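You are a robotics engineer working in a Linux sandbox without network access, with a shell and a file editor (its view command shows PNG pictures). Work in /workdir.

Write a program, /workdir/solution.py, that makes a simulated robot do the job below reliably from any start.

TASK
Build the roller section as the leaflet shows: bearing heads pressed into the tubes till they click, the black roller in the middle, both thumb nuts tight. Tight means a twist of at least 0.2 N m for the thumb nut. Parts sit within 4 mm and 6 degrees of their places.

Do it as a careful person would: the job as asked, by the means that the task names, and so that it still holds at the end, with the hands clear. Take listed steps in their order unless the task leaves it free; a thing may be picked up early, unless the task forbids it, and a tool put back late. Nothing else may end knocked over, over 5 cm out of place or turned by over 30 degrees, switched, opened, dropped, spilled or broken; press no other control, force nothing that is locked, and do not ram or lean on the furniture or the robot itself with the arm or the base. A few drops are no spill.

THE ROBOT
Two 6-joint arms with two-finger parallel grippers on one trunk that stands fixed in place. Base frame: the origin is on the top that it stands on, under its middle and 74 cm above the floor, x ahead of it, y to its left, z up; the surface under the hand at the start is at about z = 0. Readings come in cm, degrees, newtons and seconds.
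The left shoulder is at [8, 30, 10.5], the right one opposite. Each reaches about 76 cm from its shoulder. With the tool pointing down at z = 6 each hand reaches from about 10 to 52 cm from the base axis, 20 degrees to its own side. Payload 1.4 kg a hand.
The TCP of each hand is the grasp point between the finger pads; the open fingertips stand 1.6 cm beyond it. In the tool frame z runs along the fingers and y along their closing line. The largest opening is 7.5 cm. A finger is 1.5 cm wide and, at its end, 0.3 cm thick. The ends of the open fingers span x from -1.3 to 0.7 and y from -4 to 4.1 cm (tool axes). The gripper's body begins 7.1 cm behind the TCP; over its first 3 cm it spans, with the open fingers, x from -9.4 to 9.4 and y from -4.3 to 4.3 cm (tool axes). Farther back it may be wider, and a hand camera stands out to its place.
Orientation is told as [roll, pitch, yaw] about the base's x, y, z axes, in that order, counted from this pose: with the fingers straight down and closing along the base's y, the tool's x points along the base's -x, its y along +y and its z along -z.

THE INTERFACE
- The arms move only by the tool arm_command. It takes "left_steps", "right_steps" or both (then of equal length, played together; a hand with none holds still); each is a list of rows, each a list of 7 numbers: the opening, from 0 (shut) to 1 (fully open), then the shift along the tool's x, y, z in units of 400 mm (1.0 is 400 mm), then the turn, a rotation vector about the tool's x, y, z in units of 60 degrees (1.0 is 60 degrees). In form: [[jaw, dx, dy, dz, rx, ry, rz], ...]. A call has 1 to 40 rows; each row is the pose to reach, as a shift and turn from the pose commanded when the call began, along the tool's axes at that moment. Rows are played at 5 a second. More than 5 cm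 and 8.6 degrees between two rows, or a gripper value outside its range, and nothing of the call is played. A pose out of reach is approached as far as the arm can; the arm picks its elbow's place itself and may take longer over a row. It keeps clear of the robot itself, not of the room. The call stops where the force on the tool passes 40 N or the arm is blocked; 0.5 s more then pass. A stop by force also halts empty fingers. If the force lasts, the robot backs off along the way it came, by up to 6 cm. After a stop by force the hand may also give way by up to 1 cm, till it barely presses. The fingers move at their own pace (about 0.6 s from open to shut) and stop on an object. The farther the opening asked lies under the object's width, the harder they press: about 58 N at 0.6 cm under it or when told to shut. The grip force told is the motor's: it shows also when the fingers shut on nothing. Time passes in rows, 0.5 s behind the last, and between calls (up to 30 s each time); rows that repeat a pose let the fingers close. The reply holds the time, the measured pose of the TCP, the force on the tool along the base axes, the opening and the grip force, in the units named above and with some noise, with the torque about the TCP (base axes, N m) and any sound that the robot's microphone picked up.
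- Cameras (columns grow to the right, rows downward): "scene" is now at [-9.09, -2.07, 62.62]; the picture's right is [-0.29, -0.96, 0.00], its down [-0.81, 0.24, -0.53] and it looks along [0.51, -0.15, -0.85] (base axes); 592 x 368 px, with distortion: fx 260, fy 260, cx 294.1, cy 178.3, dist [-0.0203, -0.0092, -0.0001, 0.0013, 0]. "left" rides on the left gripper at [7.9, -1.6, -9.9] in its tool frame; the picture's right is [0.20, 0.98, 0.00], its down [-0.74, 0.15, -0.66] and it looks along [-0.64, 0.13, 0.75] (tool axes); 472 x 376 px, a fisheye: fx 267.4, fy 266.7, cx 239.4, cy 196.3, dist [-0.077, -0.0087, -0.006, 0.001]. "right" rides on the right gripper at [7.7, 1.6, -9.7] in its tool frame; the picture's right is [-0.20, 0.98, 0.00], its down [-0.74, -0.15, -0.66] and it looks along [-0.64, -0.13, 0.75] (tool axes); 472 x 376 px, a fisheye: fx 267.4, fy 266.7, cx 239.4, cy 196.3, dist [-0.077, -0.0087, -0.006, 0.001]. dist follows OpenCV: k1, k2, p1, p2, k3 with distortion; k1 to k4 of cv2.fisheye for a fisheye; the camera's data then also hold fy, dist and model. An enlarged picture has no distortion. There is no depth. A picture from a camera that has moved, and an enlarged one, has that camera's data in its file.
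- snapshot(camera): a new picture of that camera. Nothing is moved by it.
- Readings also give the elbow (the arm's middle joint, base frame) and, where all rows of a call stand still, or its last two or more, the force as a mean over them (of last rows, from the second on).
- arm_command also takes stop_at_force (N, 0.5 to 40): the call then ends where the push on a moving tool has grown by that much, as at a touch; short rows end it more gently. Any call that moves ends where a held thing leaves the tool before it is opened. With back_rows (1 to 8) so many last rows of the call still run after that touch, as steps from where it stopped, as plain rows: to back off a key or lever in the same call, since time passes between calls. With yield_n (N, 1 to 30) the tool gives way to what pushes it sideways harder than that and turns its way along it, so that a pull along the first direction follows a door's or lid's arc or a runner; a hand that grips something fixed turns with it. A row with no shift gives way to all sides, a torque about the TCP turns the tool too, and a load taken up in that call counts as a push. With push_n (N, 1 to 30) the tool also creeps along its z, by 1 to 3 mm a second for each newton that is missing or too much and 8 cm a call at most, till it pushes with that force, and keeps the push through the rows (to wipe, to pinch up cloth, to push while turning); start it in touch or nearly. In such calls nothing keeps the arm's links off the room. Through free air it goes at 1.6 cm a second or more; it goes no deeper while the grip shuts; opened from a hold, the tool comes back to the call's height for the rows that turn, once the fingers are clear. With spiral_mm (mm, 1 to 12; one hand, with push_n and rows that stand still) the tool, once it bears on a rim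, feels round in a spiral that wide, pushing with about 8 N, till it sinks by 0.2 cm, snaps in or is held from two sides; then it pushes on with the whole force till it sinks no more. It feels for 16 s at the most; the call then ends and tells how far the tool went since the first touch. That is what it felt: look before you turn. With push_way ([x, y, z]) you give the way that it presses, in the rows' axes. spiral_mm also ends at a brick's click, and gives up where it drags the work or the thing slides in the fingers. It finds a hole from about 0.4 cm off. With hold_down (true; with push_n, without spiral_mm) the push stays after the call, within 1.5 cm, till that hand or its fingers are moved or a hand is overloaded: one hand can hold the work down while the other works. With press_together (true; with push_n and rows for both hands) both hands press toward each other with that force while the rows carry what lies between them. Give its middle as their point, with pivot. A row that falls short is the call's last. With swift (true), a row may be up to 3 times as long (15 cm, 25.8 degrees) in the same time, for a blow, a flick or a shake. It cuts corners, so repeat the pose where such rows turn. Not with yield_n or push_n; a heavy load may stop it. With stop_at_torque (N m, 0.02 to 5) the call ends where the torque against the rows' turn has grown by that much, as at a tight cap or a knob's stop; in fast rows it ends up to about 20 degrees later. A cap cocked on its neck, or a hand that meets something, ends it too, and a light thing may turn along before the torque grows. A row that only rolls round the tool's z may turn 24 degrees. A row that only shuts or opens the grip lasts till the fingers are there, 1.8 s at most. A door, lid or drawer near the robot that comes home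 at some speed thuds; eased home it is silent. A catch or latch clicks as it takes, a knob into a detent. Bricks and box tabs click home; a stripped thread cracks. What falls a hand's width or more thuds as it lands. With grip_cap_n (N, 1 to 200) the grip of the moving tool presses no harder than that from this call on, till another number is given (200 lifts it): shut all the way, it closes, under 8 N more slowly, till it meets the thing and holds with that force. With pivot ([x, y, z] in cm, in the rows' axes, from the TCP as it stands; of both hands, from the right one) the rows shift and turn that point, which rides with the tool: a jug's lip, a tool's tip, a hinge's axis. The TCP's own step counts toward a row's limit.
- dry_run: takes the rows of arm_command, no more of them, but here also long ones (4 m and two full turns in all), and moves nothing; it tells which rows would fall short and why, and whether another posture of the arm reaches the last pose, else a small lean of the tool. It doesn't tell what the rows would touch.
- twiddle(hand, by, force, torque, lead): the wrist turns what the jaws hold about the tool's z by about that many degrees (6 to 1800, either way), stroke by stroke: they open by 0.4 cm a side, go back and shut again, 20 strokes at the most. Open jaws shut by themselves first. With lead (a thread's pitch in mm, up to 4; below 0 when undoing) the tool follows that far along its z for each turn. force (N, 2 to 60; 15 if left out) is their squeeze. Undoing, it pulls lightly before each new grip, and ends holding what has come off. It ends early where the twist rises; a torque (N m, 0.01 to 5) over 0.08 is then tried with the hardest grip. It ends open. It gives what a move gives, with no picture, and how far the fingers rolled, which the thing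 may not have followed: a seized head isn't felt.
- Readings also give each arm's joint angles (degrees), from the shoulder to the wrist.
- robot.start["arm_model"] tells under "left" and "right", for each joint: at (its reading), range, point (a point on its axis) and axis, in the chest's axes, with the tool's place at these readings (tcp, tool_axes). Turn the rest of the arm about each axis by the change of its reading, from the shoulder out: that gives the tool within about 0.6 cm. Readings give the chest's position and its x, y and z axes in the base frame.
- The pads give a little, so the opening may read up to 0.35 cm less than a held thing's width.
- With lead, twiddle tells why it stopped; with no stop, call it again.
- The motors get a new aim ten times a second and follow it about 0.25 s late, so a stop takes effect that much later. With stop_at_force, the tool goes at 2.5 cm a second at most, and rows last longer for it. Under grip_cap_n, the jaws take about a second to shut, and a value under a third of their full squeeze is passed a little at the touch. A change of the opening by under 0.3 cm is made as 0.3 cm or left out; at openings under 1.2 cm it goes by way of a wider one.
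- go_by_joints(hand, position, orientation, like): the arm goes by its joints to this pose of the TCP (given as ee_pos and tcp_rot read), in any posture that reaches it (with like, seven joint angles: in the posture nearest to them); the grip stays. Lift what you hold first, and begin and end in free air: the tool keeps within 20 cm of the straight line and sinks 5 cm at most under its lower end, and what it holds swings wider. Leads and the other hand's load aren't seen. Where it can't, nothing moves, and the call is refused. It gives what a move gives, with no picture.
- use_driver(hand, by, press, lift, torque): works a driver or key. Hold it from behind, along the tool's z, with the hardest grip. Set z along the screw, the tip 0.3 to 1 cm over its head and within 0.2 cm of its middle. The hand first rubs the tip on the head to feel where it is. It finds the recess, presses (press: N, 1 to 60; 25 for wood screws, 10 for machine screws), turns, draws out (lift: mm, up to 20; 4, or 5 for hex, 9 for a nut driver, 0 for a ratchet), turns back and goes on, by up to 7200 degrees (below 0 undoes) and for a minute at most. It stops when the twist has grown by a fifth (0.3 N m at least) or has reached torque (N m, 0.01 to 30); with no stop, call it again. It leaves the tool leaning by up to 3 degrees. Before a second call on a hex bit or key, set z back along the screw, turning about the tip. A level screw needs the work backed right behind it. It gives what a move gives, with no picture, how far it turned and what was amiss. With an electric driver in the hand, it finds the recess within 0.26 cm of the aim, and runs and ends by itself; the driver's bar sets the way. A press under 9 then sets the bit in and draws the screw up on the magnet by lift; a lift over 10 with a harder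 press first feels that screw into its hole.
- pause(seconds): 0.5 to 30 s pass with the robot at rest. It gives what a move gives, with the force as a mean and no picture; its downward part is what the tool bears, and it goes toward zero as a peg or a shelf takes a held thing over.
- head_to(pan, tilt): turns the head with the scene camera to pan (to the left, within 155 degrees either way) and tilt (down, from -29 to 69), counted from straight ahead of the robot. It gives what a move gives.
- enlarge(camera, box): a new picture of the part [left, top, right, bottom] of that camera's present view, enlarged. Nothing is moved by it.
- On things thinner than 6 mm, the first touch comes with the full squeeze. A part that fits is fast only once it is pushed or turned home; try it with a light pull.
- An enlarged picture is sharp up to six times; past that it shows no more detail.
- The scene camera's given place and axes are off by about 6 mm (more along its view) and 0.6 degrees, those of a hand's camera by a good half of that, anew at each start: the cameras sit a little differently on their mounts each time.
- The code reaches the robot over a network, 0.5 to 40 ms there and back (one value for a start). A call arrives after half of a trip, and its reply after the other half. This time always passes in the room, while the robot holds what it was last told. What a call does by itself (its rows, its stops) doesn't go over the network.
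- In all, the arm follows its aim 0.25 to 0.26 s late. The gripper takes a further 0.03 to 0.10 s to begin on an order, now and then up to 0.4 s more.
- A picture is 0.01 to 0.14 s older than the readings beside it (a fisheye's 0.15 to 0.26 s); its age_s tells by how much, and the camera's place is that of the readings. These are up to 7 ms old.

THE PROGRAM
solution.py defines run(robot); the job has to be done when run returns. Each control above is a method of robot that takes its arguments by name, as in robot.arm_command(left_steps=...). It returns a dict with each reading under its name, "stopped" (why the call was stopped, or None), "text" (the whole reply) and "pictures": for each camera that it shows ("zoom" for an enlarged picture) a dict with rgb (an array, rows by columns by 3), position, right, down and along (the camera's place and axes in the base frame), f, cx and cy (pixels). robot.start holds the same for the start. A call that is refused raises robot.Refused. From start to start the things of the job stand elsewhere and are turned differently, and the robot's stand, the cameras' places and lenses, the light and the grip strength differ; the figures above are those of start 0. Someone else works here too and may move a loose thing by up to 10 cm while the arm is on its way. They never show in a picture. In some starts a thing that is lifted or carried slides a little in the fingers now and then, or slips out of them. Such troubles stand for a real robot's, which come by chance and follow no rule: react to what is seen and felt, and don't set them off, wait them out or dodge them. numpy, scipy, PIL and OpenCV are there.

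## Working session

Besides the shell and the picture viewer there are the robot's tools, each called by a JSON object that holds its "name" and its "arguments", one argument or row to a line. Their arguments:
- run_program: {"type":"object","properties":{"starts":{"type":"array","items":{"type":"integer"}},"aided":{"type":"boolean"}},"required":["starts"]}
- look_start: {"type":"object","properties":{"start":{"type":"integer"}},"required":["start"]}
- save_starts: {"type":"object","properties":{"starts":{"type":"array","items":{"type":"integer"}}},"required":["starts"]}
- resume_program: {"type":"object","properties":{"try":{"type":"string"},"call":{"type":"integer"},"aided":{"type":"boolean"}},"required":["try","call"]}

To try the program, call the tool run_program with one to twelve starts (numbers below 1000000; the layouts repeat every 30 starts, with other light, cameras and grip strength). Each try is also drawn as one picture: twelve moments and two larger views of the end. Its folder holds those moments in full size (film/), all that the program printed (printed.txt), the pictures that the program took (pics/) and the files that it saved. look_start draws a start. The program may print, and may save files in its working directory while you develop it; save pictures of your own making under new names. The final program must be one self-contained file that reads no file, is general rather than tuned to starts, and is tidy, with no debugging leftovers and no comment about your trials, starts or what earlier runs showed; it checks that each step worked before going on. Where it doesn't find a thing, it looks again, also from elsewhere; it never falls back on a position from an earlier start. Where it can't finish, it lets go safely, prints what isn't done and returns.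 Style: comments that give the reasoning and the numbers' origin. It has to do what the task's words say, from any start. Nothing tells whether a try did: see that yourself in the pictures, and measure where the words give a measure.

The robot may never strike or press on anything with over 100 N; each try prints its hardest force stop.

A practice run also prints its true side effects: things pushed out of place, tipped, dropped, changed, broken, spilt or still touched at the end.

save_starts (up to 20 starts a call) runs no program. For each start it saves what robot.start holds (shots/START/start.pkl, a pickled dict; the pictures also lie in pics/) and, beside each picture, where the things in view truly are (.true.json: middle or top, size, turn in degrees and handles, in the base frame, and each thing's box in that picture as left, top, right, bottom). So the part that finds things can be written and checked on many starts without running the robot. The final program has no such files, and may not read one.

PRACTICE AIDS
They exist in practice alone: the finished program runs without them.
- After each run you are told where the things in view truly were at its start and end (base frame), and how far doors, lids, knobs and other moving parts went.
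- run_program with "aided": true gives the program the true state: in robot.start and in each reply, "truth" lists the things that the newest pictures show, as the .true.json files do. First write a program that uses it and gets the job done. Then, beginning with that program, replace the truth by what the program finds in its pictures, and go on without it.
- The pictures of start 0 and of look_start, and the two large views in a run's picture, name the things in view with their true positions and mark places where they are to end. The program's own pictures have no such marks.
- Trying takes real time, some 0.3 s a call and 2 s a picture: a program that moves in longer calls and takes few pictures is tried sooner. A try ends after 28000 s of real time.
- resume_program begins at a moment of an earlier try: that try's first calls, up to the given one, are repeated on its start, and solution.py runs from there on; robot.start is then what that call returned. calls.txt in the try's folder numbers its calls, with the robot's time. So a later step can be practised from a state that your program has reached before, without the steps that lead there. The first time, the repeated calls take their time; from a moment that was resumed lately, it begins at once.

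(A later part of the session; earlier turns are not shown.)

```bash
cd /workdir; ls; wc -l src/*.py; ls tmp | head -100; ls runs | tail -30
```

```text
__pycache__
dev
mk.sh
mkfinal.py
pics
runs
shots
solution.py
src
start0
tmp
    31 src/p0_head.py
    82 src/p1_geo.py
   210 src/p2_shapes.py
   242 src/p3_vision.py
   112 src/p4_kin.py
   154 src/p5_find.py
    66 src/p5b_kinds.py
   376 src/p6_arm.py
   339 src/p7_cell.py
   361 src/p8_hands.py
   399 src/p9_job.py
  2372 total
a.txt
a1.py
a2.py
a3.py
a4.py
a5.py
a6.py
a7.py
b.txt
b1.py
b2.py
b3.py
b4.py
b5.py
b6.py
b7.py
b8.py
c1.py
c23.pkl
c29.pkl
cal0.py
d1.py
d2.py
d3.py
d4.py
d5.py
d6.py
d7.py
d8.py
d9.py
e1.py
e2.py
e3.py
e4.py
e5.py
e_a.py
e_b.py
e_c.py
e_d.py
e_e.py
e_f.py
ed1.py
ed10.py
ed2.py
ed3.py
ed9.py
f1.py
f2.py
f3.py
fa.txt
fake.py
fake_r.py
fb.txt
final_036.py
fits.py
fk1.txt
fk2.txt
fv.pkl
g1.py
g2.py
g3.py
g4.py
h1.py
h2.py
h3.py
i1.py
i2.py
i3.py
i4.py
i5.py
i6.py
i7.py
i8.py
inv0.pkl
inv13.pkl
inv14.pkl
inv17.pkl
inv18.pkl
inv2.pkl
inv8.pkl
j1.py
k1.py
k2.py
k3.py
k4.py
k5.py
k6.py
k7.py
k8.py
k9.py
l1.py
l2.py
l3.py
l4.py
l5.pkl
l5.py
l5.txt
l6.py
l7.py
lib.py
032_start47
032_start49
033_start43
034_start60
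034_start61
034_start63
034_start64
034_start66
034_start70
034_start71
034_start74
034_start76
034_start78
035_start66
035_start68
035_start74
035_start75
035_start78
036_start100
036_start91
037_start20
037_start21
037_start22
037_start23
037_start24
037_start25
037_start26
037_start27
037_start28
037_start29
```

```bash
cd /workdir; cat src/p0*.py src/p1*.py src/p2*.py src/p3*.py
```

```text
"""Build the roller section with two arms.

Things are found by matching the edges and colours of their shapes in pictures: all of them in a survey by the
scene camera, and each one again by a hand's camera before it is gripped, pressed or set down. The arms' readings
are some millimetres and degrees off, so each arm is first calibrated by looking at the frame.

Then the leaflet's steps follow. For a roller, the left hand stands the tube on end and the right one presses a
head in till it clicks, twice; the roller is laid into its notches. The guides go over their studs and pins, and
the thumb nuts are turned till the wrist feels them tight. A step that fails is tried anew after a fresh survey.

Lengths are in cm, angles in radians, forces in N. A pose is a 4 x 4 matrix in the base frame.
"""
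import copy
from contextlib import suppress

import cv2
import numpy as np
from scipy.optimize import least_squares
from scipy.sparse.csgraph import dijkstra
from scipy.spatial.distance import cdist
from scipy.spatial.transform import Rotation

DEG = np.pi / 180
X, Y, Z = np.eye(3)
RANDOM = np.random.default_rng(0)


class Setback(Exception):
    """A step did not go as planned; it is tried anew from what is seen then."""


# ---------------------------------------------------------------- poses

def pose(place=(0, 0, 0), turn=(0, 0, 0)):
    """Poses from places and rotation vectors; both may be arrays of them."""
    place, turn = np.broadcast_arrays(np.asarray(place, float), np.asarray(turn, float))
    out = np.zeros(place.shape[:-1] + (4, 4))
    out[..., :3, :3] = Rotation.from_rotvec(turn.reshape(-1, 3).copy()).as_matrix().reshape(turn.shape + (3,))
    out[..., :3, 3] = place
    out[..., 3, 3] = 1
    return out


def spin(axis, angles):
    return pose(turn=np.multiply.outer(angles, axis))


def inverse(T):
    return np.linalg.inv(T)


def carry(T, points):
    """Points (n x 3) given in the frame T, in the outer frame; T may be an array of poses."""
    return points @ np.swapaxes(T[..., :3, :3], -1, -2) + T[..., None, :3, 3]


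def rotvec(R):
    return Rotation.from_matrix(R.reshape(-1, 3, 3)).as_rotvec().reshape(R.shape[:-2] + (3,))


def nudged(T, step):
    """T shifted by step[:3] and turned about its own origin by step[3:], in the outer axes."""
    out = pose(turn=step[..., 3:]) @ T
    out[..., :3, 3] = T[..., :3, 3] + step[..., :3]
    return out


def gap(T, base):
    """The step that nudges base to T."""
    turn = rotvec(T[..., :3, :3] @ np.swapaxes(base[..., :3, :3], -1, -2))
    return np.concatenate([T[..., :3, 3] - base[..., :3, 3], turn], -1)


def shifted(T, by):
    return pose(by) @ T


def norm(v):
    return np.sqrt(np.einsum('...i,...i', v, v))


def unit(v):
    return v / (norm(v)[..., None] + 1e-12)


def angle(a, b):
    return np.arccos(np.clip(np.sum(unit(a) * unit(b), -1), -1, 1))


def pointed(T, direction):
    """T turned the shortest way so that its z axis lies along direction."""
    axis = np.cross(T[:3, 2], direction) + 1e-9 * T[:3, 0]
    return nudged(T, np.r_[0, 0, 0, unit(axis) * angle(T[:3, 2], direction)])


def nearest_turn(T, like):
    """T turned about its own z axis so that it is most like another pose."""
    return shifted(pointed(like, T[:3, 2]), T[:3, 3] - like[:3, 3])


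def spread(shift, degrees, axes=None):
    """Covariance of a pose from its standard deviations, along the axes of the pose `axes` if given."""
    cov = np.diag(np.r_[np.broadcast_to(shift, 3), np.broadcast_to(degrees, 3) * DEG] ** 2)
    both = np.kron(np.eye(2), np.eye(3) if axes is None else axes[:3, :3])
    return both @ cov @ both.T


def slopes(function, at, step=1e-4):
    """Jacobian by differences; the derivatives run along the last axis."""
    base = function(at)
    return np.stack([(function(at + step * e) - base) / step for e in np.eye(len(at))], -1)


# ---------------------------------------------------------------- shapes

def box(xs, ys, zs, tint=None):
    low, high = np.array([xs, ys, zs], float).T
    return (low + high) / 2, (high - low) / 2, False, tint


def rod(radius, zs, tint=None, at=(0, 0)):
    return np.r_[at, np.mean(zs)], np.array([radius, radius, (zs[1] - zs[0]) / 2]), True, tint


def circle(count):
    turns = (np.arange(count) + .5) * 2 * np.pi / count
    return np.c_[np.cos(turns), np.sin(turns), np.zeros(count)]


def between(a, b, pitch):
    """Points about `pitch` apart on a line, leaving out its ends."""
    a, b = np.asarray(a, float), np.asarray(b, float)
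    count = max(1, int(round(norm(b - a) / pitch)))
    return a + np.outer((np.arange(count) + .5) / count, b - a)


def box_lines(centre, half):
    return [(centre + half * (a * p + b * q - r), centre + half * (a * p + b * q + r))
            for p, q, r in ((X, Y, Z), (Y, Z, X), (Z, X, Y)) for a in (-1, 1) for b in (-1, 1)]


class Shape:
    """Boxes and upright rods, with the edges that show in a picture: lines, rings and the rods' outlines.

    A ring is (radius, z) about the shape's z axis. Edges are sampled `pitch` apart.
    """

    def __init__(self, solids, rings=(), lines=(), pitch=.5):
        self.solids, self.pitch = list(solids), pitch
        self.centres, self.halves, self.round = (np.array([s[i] for s in solids]) for i in range(3))
        points, ways = [np.zeros((0, 3))], [np.zeros((0, 3))]
        for radius, z in rings:
            out = circle(int(2 * np.pi * radius / pitch) + 4)
            points.append(radius * out + z * Z)
            ways.append(np.cross(Z, out))
        for a, b in lines:
            points.append(between(a, b, pitch))
            ways.append(np.tile(unit(np.subtract(b, a)), (len(points[-1]), 1)))
        self.points, self.ways = np.vstack(points), np.vstack(ways)
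        patches = [self._surface(*solid[:3]) for solid in solids]
        self.skin = np.vstack(patches)
        self.tints = np.repeat([solid[3] for solid in solids], [len(p) for p in patches])
        self.low, self.high = (self.centres - self.halves).min(0), (self.centres + self.halves).max(0)
        self.middle, self.size = (self.low + self.high) / 2, norm(self.high - self.low)
        self.ends = np.array([self.low, self.high]) * Z

    def _surface(self, centre, half, is_round):
        pitch = 2 * self.pitch
        if is_round:
            out = half[0] * circle(int(2 * np.pi * half[0] / pitch) + 3)
            rims = [out + z for z in between(-half * Z, half * Z, pitch)]
            return centre + np.vstack(rims + [.85 * out + side * half * Z for side in (-1, 1)])
        faces = [side * half * r + a + between(-half * q, half * q, pitch)
                 for p, q, r in ((X, Y, Z), (Y, Z, X), (Z, X, Y)) for side in (-1, 1)
                 for a in between(-half * p, half * p, pitch)]
        return centre + np.vstack(faces)

    def distance(self, points):
        """Signed distance of points, given in the shape's frame."""
        best = np.inf
        for centre, half, is_round, _ in self.solids:
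            d = np.abs(points - centre)
            if is_round:
                d = np.stack([np.hypot(d[..., 0], d[..., 1]), d[..., 2]], -1) - half[1:]
            else:
                d = d - half
            best = np.minimum(best, norm(np.maximum(d, 0)) + np.minimum(d.max(-1), 0))
        return best

    def hides(self, eye, points, shrink=.02):
        """Whether the shape stands between the eye and each point."""
        start, half = eye - self.centres, np.maximum(self.halves - shrink, .01)
        way = (points - eye)[:, None] + 1e-9
        ends = (np.stack([-half, half])[:, None] - start) / way
        enter, leave = ends.min(0).max(-1), ends.max(0).min(-1)
        a, b = (way[..., :2] ** 2).sum(-1), (way[..., :2] * start[:, :2]).sum(-1)
        root = np.sqrt(np.maximum(b * b - a * ((start[:, :2] ** 2).sum(-1) - half[:, 0] ** 2), 0))
        enter = np.where(self.round, np.maximum(enter, (-b - root) / a), enter)
        leave = np.where(self.round, np.minimum(leave, (-b + root) / a), leave)
        return (np.maximum(enter, 0) < np.minimum(leave, 1)).any(1)

    def outline(self, eye):
        """Points and directions of the edges that the shape itself does not hide from the eye."""
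        points, ways = [self.points], [self.ways]
        for centre, half in zip(self.centres[self.round], self.halves[self.round]):
            toward = (eye - centre) * (X + Y)
            if norm(toward) > 1.5 * half[0]:
                near = half[0] / norm(toward)
                for side in (-1, 1):
                    foot = centre + half[0] * (near * unit(toward)
                                               + side * np.sqrt(1 - near ** 2) * np.cross(Z, unit(toward)))
                    points.append(between(foot - half * Z, foot + half * Z, self.pitch))
                    ways.append(np.tile(Z, (len(points[-1]), 1)))
        points, ways = np.vstack(points), np.vstack(ways)
        keep = ~self.hides(eye, points) & (np.abs(np.sum(ways * unit(points - eye), 1)) < .95)
        return points[keep], ways[keep]


class Assembly:
    """Shapes at fixed poses, which serve together as one shape."""

    def __init__(self, parts):
        self.parts = [(shape, T, inverse(T)) for shape, T in parts]
        self.points = np.vstack([carry(T, shape.points) for shape, T, _ in self.parts])
        self.skin = np.vstack([carry(T, shape.skin) for shape, T, _ in self.parts])
        self.tints = np.concatenate([shape.tints for shape, *_ in self.parts])
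        self.low, self.high = (f(np.vstack([self.points, self.skin]), 0) for f in (np.min, np.max))
        self.middle, self.size = (self.low + self.high) / 2, norm(self.high - self.low)

    def distance(self, points):
        return np.min([shape.distance(carry(back, points)) for shape, _, back in self.parts], 0)

    def hides(self, eye, points, shrink=.02):
        return np.any([shape.hides(carry(back, eye[None])[0], carry(back, points), shrink)
                       for shape, _, back in self.parts], 0)

    def outline(self, eye):
        edges = [(T, *shape.outline(carry(back, eye[None])[0])) for shape, T, back in self.parts]
        points = np.vstack([carry(T, points) for T, points, _ in edges])
        keep = ~self.hides(eye, points)
        return points[keep], np.vstack([ways @ T[:3, :3].T for T, _, ways in edges])[keep]


# The kit's measures, taken from enlarged pictures of its parts.
# Frame: x runs along its walls; it is the same when turned by half a turn.
WALL_TOP, WALL_IN, WALL_OUT, FRAME_END, FEET, PLATE = 5., 7.4, 9., 11.25, .28, .8
NOTCH_PITCH, NOTCH_HALF, NOTCH_FLOOR, NOTCH_BEVEL = 7.5, .55, 3.6, .3
STUD, STUD_TOP, PIN_TOP = np.array([3.75, -8.2, 0]), 8.7, 6.45


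def frame_shape():
    profile = [(-FRAME_END, FEET), (-FRAME_END, WALL_TOP)]
    for middle in NOTCH_PITCH * np.arange(-1, 2):
        flank = [(NOTCH_HALF + NOTCH_BEVEL, WALL_TOP), (NOTCH_HALF, WALL_TOP - NOTCH_BEVEL), (NOTCH_HALF, NOTCH_FLOOR)]
        profile += [(middle - x, z) for x, z in flank] + [(middle + x, z) for x, z in flank[::-1]]
    profile += [(FRAME_END, WALL_TOP), (FRAME_END, FEET)]
    length = (-FRAME_END, FRAME_END)
    solids, lines = [box(length, (-WALL_OUT, WALL_OUT), (FEET, PLATE), 'plain')], []
    for side in (-1, 1):
        across = sorted((side * WALL_IN, side * WALL_OUT))
        solids.append(box(length, across, (FEET, NOTCH_FLOOR), 'plain'))
        for middle in NOTCH_PITCH * np.arange(-1.5, 2):
            ends = middle + np.array([-1, 1]) * (NOTCH_PITCH / 2 - NOTCH_HALF)
            solids.append(box(np.clip(ends, *length), across, (NOTCH_FLOOR, WALL_TOP - NOTCH_BEVEL)))
            ends -= np.array([-1, 1]) * NOTCH_BEVEL
            solids.append(box(np.clip(ends, *length), across, (WALL_TOP - NOTCH_BEVEL, WALL_TOP), 'plain'))
        solids.append(rod(.28, (WALL_TOP, STUD_TOP), at=side * STUD[:2]))
        solids.append(rod(.3, (WALL_TOP, PIN_TOP - .2), at=side * STUD[:2] * (-1, 1)))
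        for y in across:
            lines += [((a[0], y, a[1]), (b[0], y, b[1])) for a, b in zip(profile, profile[1:])]
        lines += [((x, across[0], z), (x, across[1], z)) for x, z in profile[1:-1]]
        lines += [((-FRAME_END, side * y, z), (FRAME_END, side * y, z)) for y, z in ((WALL_OUT, FEET), (WALL_IN, PLATE))]
        lines += [((side * FRAME_END, -y, z), (side * FRAME_END, y, z)) for y, z in ((WALL_OUT, FEET), (WALL_IN, PLATE))]
    return Shape(solids, lines=lines, pitch=.8)


FRAME = frame_shape()
# Head: z runs from the plug to the axle, from the face of the flange that meets the tube.
PLUG, FLANGE, HUB_TOP, AXLE_TOP, AXLE_RADIUS = 1.4, .35, .8, 2.45, .5
HEAD_RODS = [(2.5, (0, FLANGE), 'blue'), (1.2, (FLANGE, HUB_TOP - .1), None), (AXLE_RADIUS, (HUB_TOP - .1, AXLE_TOP - .1), None)]
HEAD_RINGS = [(2.5, 0), (2.5, FLANGE), (1.65, FLANGE + .06), (1.2, HUB_TOP - .1), (.4, AXLE_TOP)]
HEAD = Shape([rod(*part) for part in HEAD_RODS] + [rod(2.24, (.2 - PLUG, 0), 'blue'), rod(2., (-PLUG, .2 - PLUG))],
             rings=HEAD_RINGS + [(2.02, -PLUG)], pitch=.35)
TUBE_RADIUS, TUBE_END = 2.5, 6.5


def roller_shape(tint, heads):
    """A tube with no head, with one at its +z end, or with two."""
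    solids, rings = [rod(TUBE_RADIUS, (-TUBE_END, TUBE_END), tint)], []
    for end in (1, -1)[:heads]:
        solids += [rod(radius, np.sort(end * (TUBE_END + np.array(zs))), tint) for radius, zs, tint in HEAD_RODS]
        rings += [(radius, end * (TUBE_END + z)) for radius, z in HEAD_RINGS]
    for end in (1, -1)[heads:]:
        rings += [(TUBE_RADIUS, end * TUBE_END), (2.28, end * TUBE_END)]
    return Shape(solids, rings, pitch=.45)


STEEL, BLACK = ([roller_shape(tint, heads) for heads in range(3)] for tint in ('pale', 'dark'))
# Guide: z runs along it, x along its two holes.
GUIDE_HALF = np.array([1.2, .9, 11.25])
GUIDE = Shape([box(*np.outer(GUIDE_HALF, (-1, 1)), 'yellow')], lines=box_lines(np.zeros(3), GUIDE_HALF) + [
    (centre + .35 * a[[2, 0, 1]], centre + .35 * b[[2, 0, 1]])
    for centre in (x * X + z * Z for x in (-1.2, 1.2) for z in (-3.75, 3.75))
    for a, b in zip(circle(10), np.roll(circle(10), 1, 0))])
# Nut: z runs from its collar to its knurled head, from the collar's face.
NUT_RADIUS, NUT_COLLAR, NUT_TOP = 1.31, .7, 1.8
NUT = Shape([rod(NUT_RADIUS, (NUT_COLLAR, NUT_TOP), 'dim'), rod(.69, (0, NUT_COLLAR), 'dim')],
            rings=[(NUT_RADIUS, NUT_COLLAR), (NUT_RADIUS, NUT_TOP), (.69, 0), (.34, 0), (.34, NUT_TOP)], pitch=.25)
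# The end of a stud that stands out of its guide, from its tip. Only its outline tells; the thread's ridges all look alike.
STUD_END = Shape([rod(.28, (-1.1, -.15))], pitch=.05)
# The two loose boards on which the parts lie ready.
BOARD_TOP = 1.2
BOARD = Shape([box((-13, 13), (-13.5, 13.5), (0, BOARD_TOP), 'plain')],
              lines=box_lines(BOARD_TOP / 2 * Z, np.array([13, 13.5, BOARD_TOP / 2])), pitch=1.5)
# The leaflet, an A3 sheet on a board that leans back; the survey shows its lowest strip.
LEAFLET_LEAN = 28.5
LEAFLET_FOOT = Shape([box((0, .3), (-21.3, 21.3), (0, 8), 'pale')], pitch=1., lines=[
    (-21.3 * Y, 21.3 * Y), *((y * Y, y * Y + 8 * Z) for y in (-21.3, 21.3))])
LEAFLET = Shape([box((-.3, 15), (-21.6, 21.6), (-8, 30))], pitch=9)
# The press block is only kept clear of; the leaflet does not call for it.
BLOCK = Shape([rod(2.5, (0, 2.4), 'plain')], rings=[(2.5, 0), (2.5, 2.4), (1.3, 2.4)])


# ---------------------------------------------------------------- pictures

def camera_pose(picture):
    T = pose(picture['position'])
    T[:3, :3] = Rotation.from_matrix(np.array([picture[k] for k in ('right', 'down', 'along')]).T).as_matrix()
    return T


class Lens:
    """Maps points in a camera's frame to pixels."""

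    def __init__(self, picture):
        self.focal = np.array([picture['f'], picture.get('fy', picture['f'])])
        self.centre = np.array([picture['cx'], picture['cy']])
        self.dist = picture.get('dist')
        self.fisheye = picture.get('model') == 'fisheye'
        self.size = np.array(picture['rgb'].shape[1::-1])

    def pixels(self, points):
        flat = points[..., :2] / np.maximum(points[..., 2:], .1)
        radius = norm(flat)[..., None] + 1e-9
        if self.fisheye:
            off = np.arctan(radius)
            flat = flat * off * np.polyval([*self.dist[::-1], 1], off * off) / radius
        elif self.dist is not None:
            flat = flat * np.polyval([self.dist[1], self.dist[0], 1], np.minimum(radius, 2) ** 2)
        return flat * self.focal + self.centre

    def covers(self, pixels, rim=4):
        inside = ((pixels > rim) & (pixels < self.size - 1 - rim)).all(-1)
        # The fisheye's picture ends in a circle of about 255 px.
        return inside & (norm(pixels - self.centre) < 245) if self.fisheye else inside


GAMMA = 2.2     # of the usual encoding of light as pixel values


class View:
    """A picture with the true pose of its camera, prepared for matching edges and colours."""
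    BINS = 8        # edges are sorted by their direction, in steps of 22.5 degrees

    def __init__(self, picture, T, balls=np.zeros((0, 4))):
        self.lens, self.T, self.balls, self.rgb = Lens(picture), T, balls, picture['rgb']
        red, green, blue = cv2.split(cv2.GaussianBlur(self.rgb.astype(np.float32), (0, 0), 1.2) + 8)
        grey = (red + green + blue) / 3
        # Ratios, so that neither the light's strength nor a shadow matters much.
        light, greenness, untinted = grey / np.median(grey), green / np.maximum(red, blue), np.abs(red - blue) < .3 * grey
        self.colours = {'blue': (blue > 1.45 * red) & (blue > 1.12 * green),
                        'yellow': (red > 1.6 * blue) & (green > 1.4 * blue) & (green > .62 * red),
                        'top': greenness > 1.07, 'dark': (light < .7) & untinted,
                        # Blackened steel may glint or mirror the top; unlike a shadow on the top it is hardly green.
                        'dim': untinted & ((light < .9) & (greenness < 1.12) | (light < .4))}
        # The classes overlap: glare on the top goes down to a greenness of 1.07, grey in a green light up to 1.08.
        self.colours['plain'] = (greenness < 1.095) & ~self.colours['blue'] & (red < 1.6 * blue)
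        self.colours['pale'] = self.colours['plain'] & ~self.colours['dark']
        # Colour counts extra: grey metal and the green top can be equally bright.
        planes, self.light = (cv2.GaussianBlur(np.float32(self.rgb) ** power, (0, 0), .8) for power in (1, GAMMA))
        planes += .6 * (planes - planes.mean(2, keepdims=True))
        self.dx, self.dy = (cv2.Sobel(planes, cv2.CV_32F, i, 1 - i) / 8 for i in (1, 0))
        xx, yy, xy = (np.einsum('ijk,ijk->ij', a, b) for a, b in ((self.dx,) * 2, (self.dy,) * 2, (self.dx, self.dy)))
        strength = np.sqrt((xx + yy + np.hypot(xx - yy, 2 * xy)) / 2)
        # Over a third of any picture is blank; an edge has to stand well out of the grain there.
        self.faint = 2.2 * max(np.percentile(strength, 35), .6)
        facing = np.arctan2(2 * xy, xx - yy) / 2
        edges = cv2.Canny(*((20 * strength * f(facing)).astype(np.int16) for f in (np.cos, np.sin)),
                          20 * self.faint, 32 * self.faint, L2gradient=True) > 0
        bins = facing * self.BINS / np.pi
        self.to_edge = np.stack([cv2.distanceTransform(
            np.uint8(~edges | (np.abs((bins - k + self.BINS / 2) % self.BINS - self.BINS / 2) > .9)), cv2.DIST_L2, 3)
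            for k in range(self.BINS)])

    def project(self, T, points):
        return self.lens.pixels(carry(inverse(self.T) @ T, points))

    def scale(self, T):
        """Pixels per cm at T."""
        return self.lens.focal[0] / norm(T[:3, 3] - self.T[:3, 3])

    def shows(self, T, points, others, near=False):
        """Which points are in the picture and hidden neither by the arms nor by other things."""
        if len(points) > 4000:      # to spare memory
            return np.concatenate([self.shows(T, half, others, near) for half in np.array_split(points, 2)])
        eye, world = self.T[:3, 3], carry(T, points)
        keep = self.lens.covers(self.project(T, points))
        reach, centres = norm(world - eye), self.balls[:, :3] - eye
        along = unit(world - eye) @ centres.T
        keep &= ~((norm(centres) ** 2 - along ** 2 < (1.4 * self.balls[:, 3]) ** 2)
                  & (along > 2 * self.balls[:, 3]) & (along < reach[:, None])).any(1)
        for other in others:
            local = carry(inverse(other.T), np.vstack([eye, world]))
            keep &= ~other.shape.hides(local[0], local[1:], shrink=-.1 if near else .1)
        return keep

    def edges(self, shape, T, others=(), hidden=False):
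        """The edge points of a shape at T that should show, and their normals in the picture."""
        points, ways = shape.outline((inverse(T) @ self.T)[:3, 3])
        keep = slice(None) if hidden else self.shows(T, points, others)
        along = unit(self.project(T, points[keep] + .01 * ways[keep]) - self.project(T, points[keep]))
        return points[keep], along[:, ::-1] * (1, -1)

    def patches(self, shape, T, others=(), hidden=False):
        """The points on the coloured faces of a shape at T that should show, and their colours."""
        eye = (inverse(T) @ self.T)[:3, 3]
        pick = np.flatnonzero(shape.tints.astype(bool))
        pick = pick[::1 + len(pick) // 200]
        pick = pick[~shape.hides(eye, shape.skin[pick] + .05 * unit(eye - shape.skin[pick]), shrink=0)]
        if not hidden:
            pick = pick[self.shows(T, shape.skin[pick], others)]
        return shape.skin[pick], shape.tints[pick]

    def sample(self, maps, pixels, *first):
        u, v = (np.clip(np.rint(pixels[..., i]).astype(int), 0, self.lens.size[i] - 1) for i in (0, 1))
        return maps[(*first, v, u)]

    def bins(self, normals):
        return np.rint(np.arctan2(normals[:, 1], normals[:, 0]) * self.BINS / np.pi).astype(int) % self.BINS

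    def colour_share(self, T, points, tints):
        pixels = self.project(T, points)
        return sum(self.sample(self.colours[tint], pixels[..., tints == tint, :]).sum(-1)
                   for tint in set(tints)) / max(len(tints), 1)

    def offsets(self, pixels, normals, reach):
        """How far along its normal each point lies from the nearest edge of its direction; 99 with none in reach."""
        def profile(image, steps):
            where = pixels[:, None] + steps[..., None] * normals[:, None]
            return cv2.remap(image, np.float32(where), None, cv2.INTER_CUBIC, borderMode=cv2.BORDER_REPLICATE)

        steps = np.arange(-np.ceil(reach) - 1, np.ceil(reach) + 2)
        dx, dy = profile(self.dx, steps), profile(self.dy, steps)
        nx, ny = normals.T[:, :, None, None]
        across, along = norm(dx * nx + dy * ny), norm(dy * nx - dx * ny)
        before, here, after = across[:, :-2], across[:, 1:-1], across[:, 2:]
        peak = (here >= before) & (here > after) & (here > self.faint) & (along[:, 1:-1] < .6 * here)
        peak &= here > .25 * across.max(1, keepdims=True)
        found = np.where(peak, steps[1:-1] + .5 * (after - before) / np.maximum(2 * here - before - after, 1e-6), 99)
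        found = found[np.arange(len(found)), np.abs(found).argmin(1)]
        # A lens blurs light, not grey values; in these an edge lies toward its dark side, and dark things look small.
        steps = np.arange(-11, 12) / 4
        light = profile(self.light, found[:, None] + steps)
        rise = norm(np.float64(light[:, 6:] - light[:, :-6])) ** 8 + 1e-9
        return found + rise @ steps[3:-3] / rise.sum(1)


SURE = .9      # a match of the right thing scores 1 to 1.4, a chance one seldom reaches this


class Sight:
    """A shape's pose as fitted to a picture, with its covariance and the share of edges and colours that agree."""

    def __init__(self, T, cov, edges=0., weakest=0., colour=0., count=0):
        self.T, self.cov, self.edges, self.count = T, cov, edges, count
        self.weakest = weakest      # the share among the edges of the direction that agrees least
        self.score = edges + .5 * min(colour, .8)
        self.clear = self.score > SURE or edges > .6        # from close by, steel takes the colour of what it mirrors


def sensitivity(view, T, points, normals):
    """Pixels that each edge point moves along its normal for a step of the pose."""
    moved = view.project(nudged(T, np.vstack([np.zeros(6), 1e-4 * np.eye(6)])), points)
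    return np.einsum('kni,ni->nk', moved[1:] - moved[0], normals) / 1e-4


def anneal(view, shape, guess, cov, others):
    """Search the poses that cov allows for the one whose edges and colours match best, from coarse to fine."""
    root = np.linalg.cholesky(cov)
    blur = max(view.scale(guess) * shape.size / 40, 1.5)
    crowd, best = None, guess
    while True:
        points, normals = view.edges(shape, best, others)
        if len(points) < 8:
            return best
        pick = RANDOM.permutation(len(points))[:90]
        points, normals = points[pick], normals[pick]
        patch, tints = (a[::3] for a in view.patches(shape, best, others))
        # Steps are drawn so that each moves the edges by about the present blur.
        effect = sensitivity(view, best, points, normals) @ root / blur
        stiffness = np.eye(6) + effect.T @ effect / len(points)
        if crowd is None:
            crowd = RANDOM.normal(size=(int(np.clip(60 * np.sqrt(np.linalg.det(stiffness)), 200, 12000)), 6))
            crowd[0] = 0
        else:
            steps = RANDOM.normal(size=(400, 6)) @ np.linalg.cholesky(np.linalg.inv(stiffness)).T
            crowd = np.vstack([crowd, crowd[RANDOM.integers(len(crowd), size=400)] + .6 * steps])
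        poses = nudged(guess, crowd @ root.T)
        near = view.sample(view.to_edge, view.project(poses, points), view.bins(normals))
        merit = (1 / (1 + (near / blur) ** 2)).mean(1) + .4 * view.colour_share(poses, patch, tints)
        order = np.argsort(.002 * norm(crowd) ** 2 - merit)
        crowd, best = crowd[order[:25]], poses[order[0]]
        if blur < 1.2:
            return best
        blur *= .78


def fit(view, shape, guess, cov, others=(), search=True):
    """The most likely pose of a shape in a view, given a guess with its covariance."""
    T = anneal(view, shape, guess, cov, others) if search else guess
    prior = np.linalg.inv(cov)
    # Edges are found to about 0.4 px, and the shapes are true to about 0.015 cm.
    noise = np.hypot(.4, .015 * view.scale(T))
    for width in noise * np.array([4, 3, 2.5, 2, 2, 2]):
        points, normals = view.edges(shape, T, others)
        if len(points) < 8:
            return Sight(guess, cov)
        miss = view.offsets(view.project(T, points), normals, 2 * width)
        effect = sensitivity(view, T, points, normals)
        # Neighbouring points err together, so all of them count as 30 at the most.
        weight = np.maximum(1 - (miss / (2 * width)) ** 2, 0) ** 2 * min(1, 30 / len(points)) / noise ** 2
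        known = prior + effect.T @ (weight[:, None] * effect)
        T = nudged(T, np.linalg.solve(known, effect.T @ (weight * miss) - prior @ gap(T, guess)))
    # Seen edge-on, a ring shrinks to a line; points that fall together count as one.
    agree, pixels = 1 / (1 + (miss / (2 * noise)) ** 4), view.project(T, points)
    counts = 1 / (cdist(pixels, pixels) < .15 * view.scale(T)).sum(1)
    weighted = counts * normals.T
    shares = np.linalg.eigvals(np.linalg.solve(weighted @ normals + np.eye(2), (agree * weighted) @ normals))
    return Sight(T, np.linalg.inv(known), np.average(agree, weights=counts), shares.real.min(),
                 view.colour_share(T, *view.patches(shape, T, others)), len(points))


TOP_COLOUR = np.array([98, 124, 100])       # the green top in white light


def stitched(tiles, focal=1000):
    """One picture from enlarged tiles that share a camera pose."""
    lenses = [Lens(tile) for tile in tiles]
    corners = np.array([(np.array([(0, 0), lens.size - 1]) - lens.centre) / lens.focal for lens in lenses]) * focal
    centre = -np.floor(corners.min((0, 1)))
    size = np.ceil(corners.max((0, 1)) + centre).astype(int)
    rgb, filled = np.zeros((size[1], size[0], 3), np.float32), np.zeros(size[::-1], bool)
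    for tile, lens in zip(tiles, lenses):
        grow = focal / lens.focal
        warp = np.c_[np.diag(grow), centre - grow * lens.centre], tuple(size), None
        layer = cv2.warpAffine(np.float32(tile['rgb']), *warp, cv2.INTER_CUBIC, cv2.BORDER_REPLICATE)
        inside = cv2.warpAffine(np.ones(lens.size[::-1], np.uint8), *warp, cv2.INTER_NEAREST) > 0
        if (inside & filled).any():     # each tile has its own exposure
            layer *= np.median((rgb[inside & filled] + 1) / (np.abs(layer[inside & filled]) + 1))
        rgb[~filled] = layer[~filled]
        filled |= inside
    rgb *= TOP_COLOUR / np.median(rgb, (0, 1))      # the top fills most of it: this undoes the light's cast
    return {'rgb': np.uint8(np.clip(rgb, 0, 255)), 'f': focal, 'cx': centre[0], 'cy': centre[1]}
```

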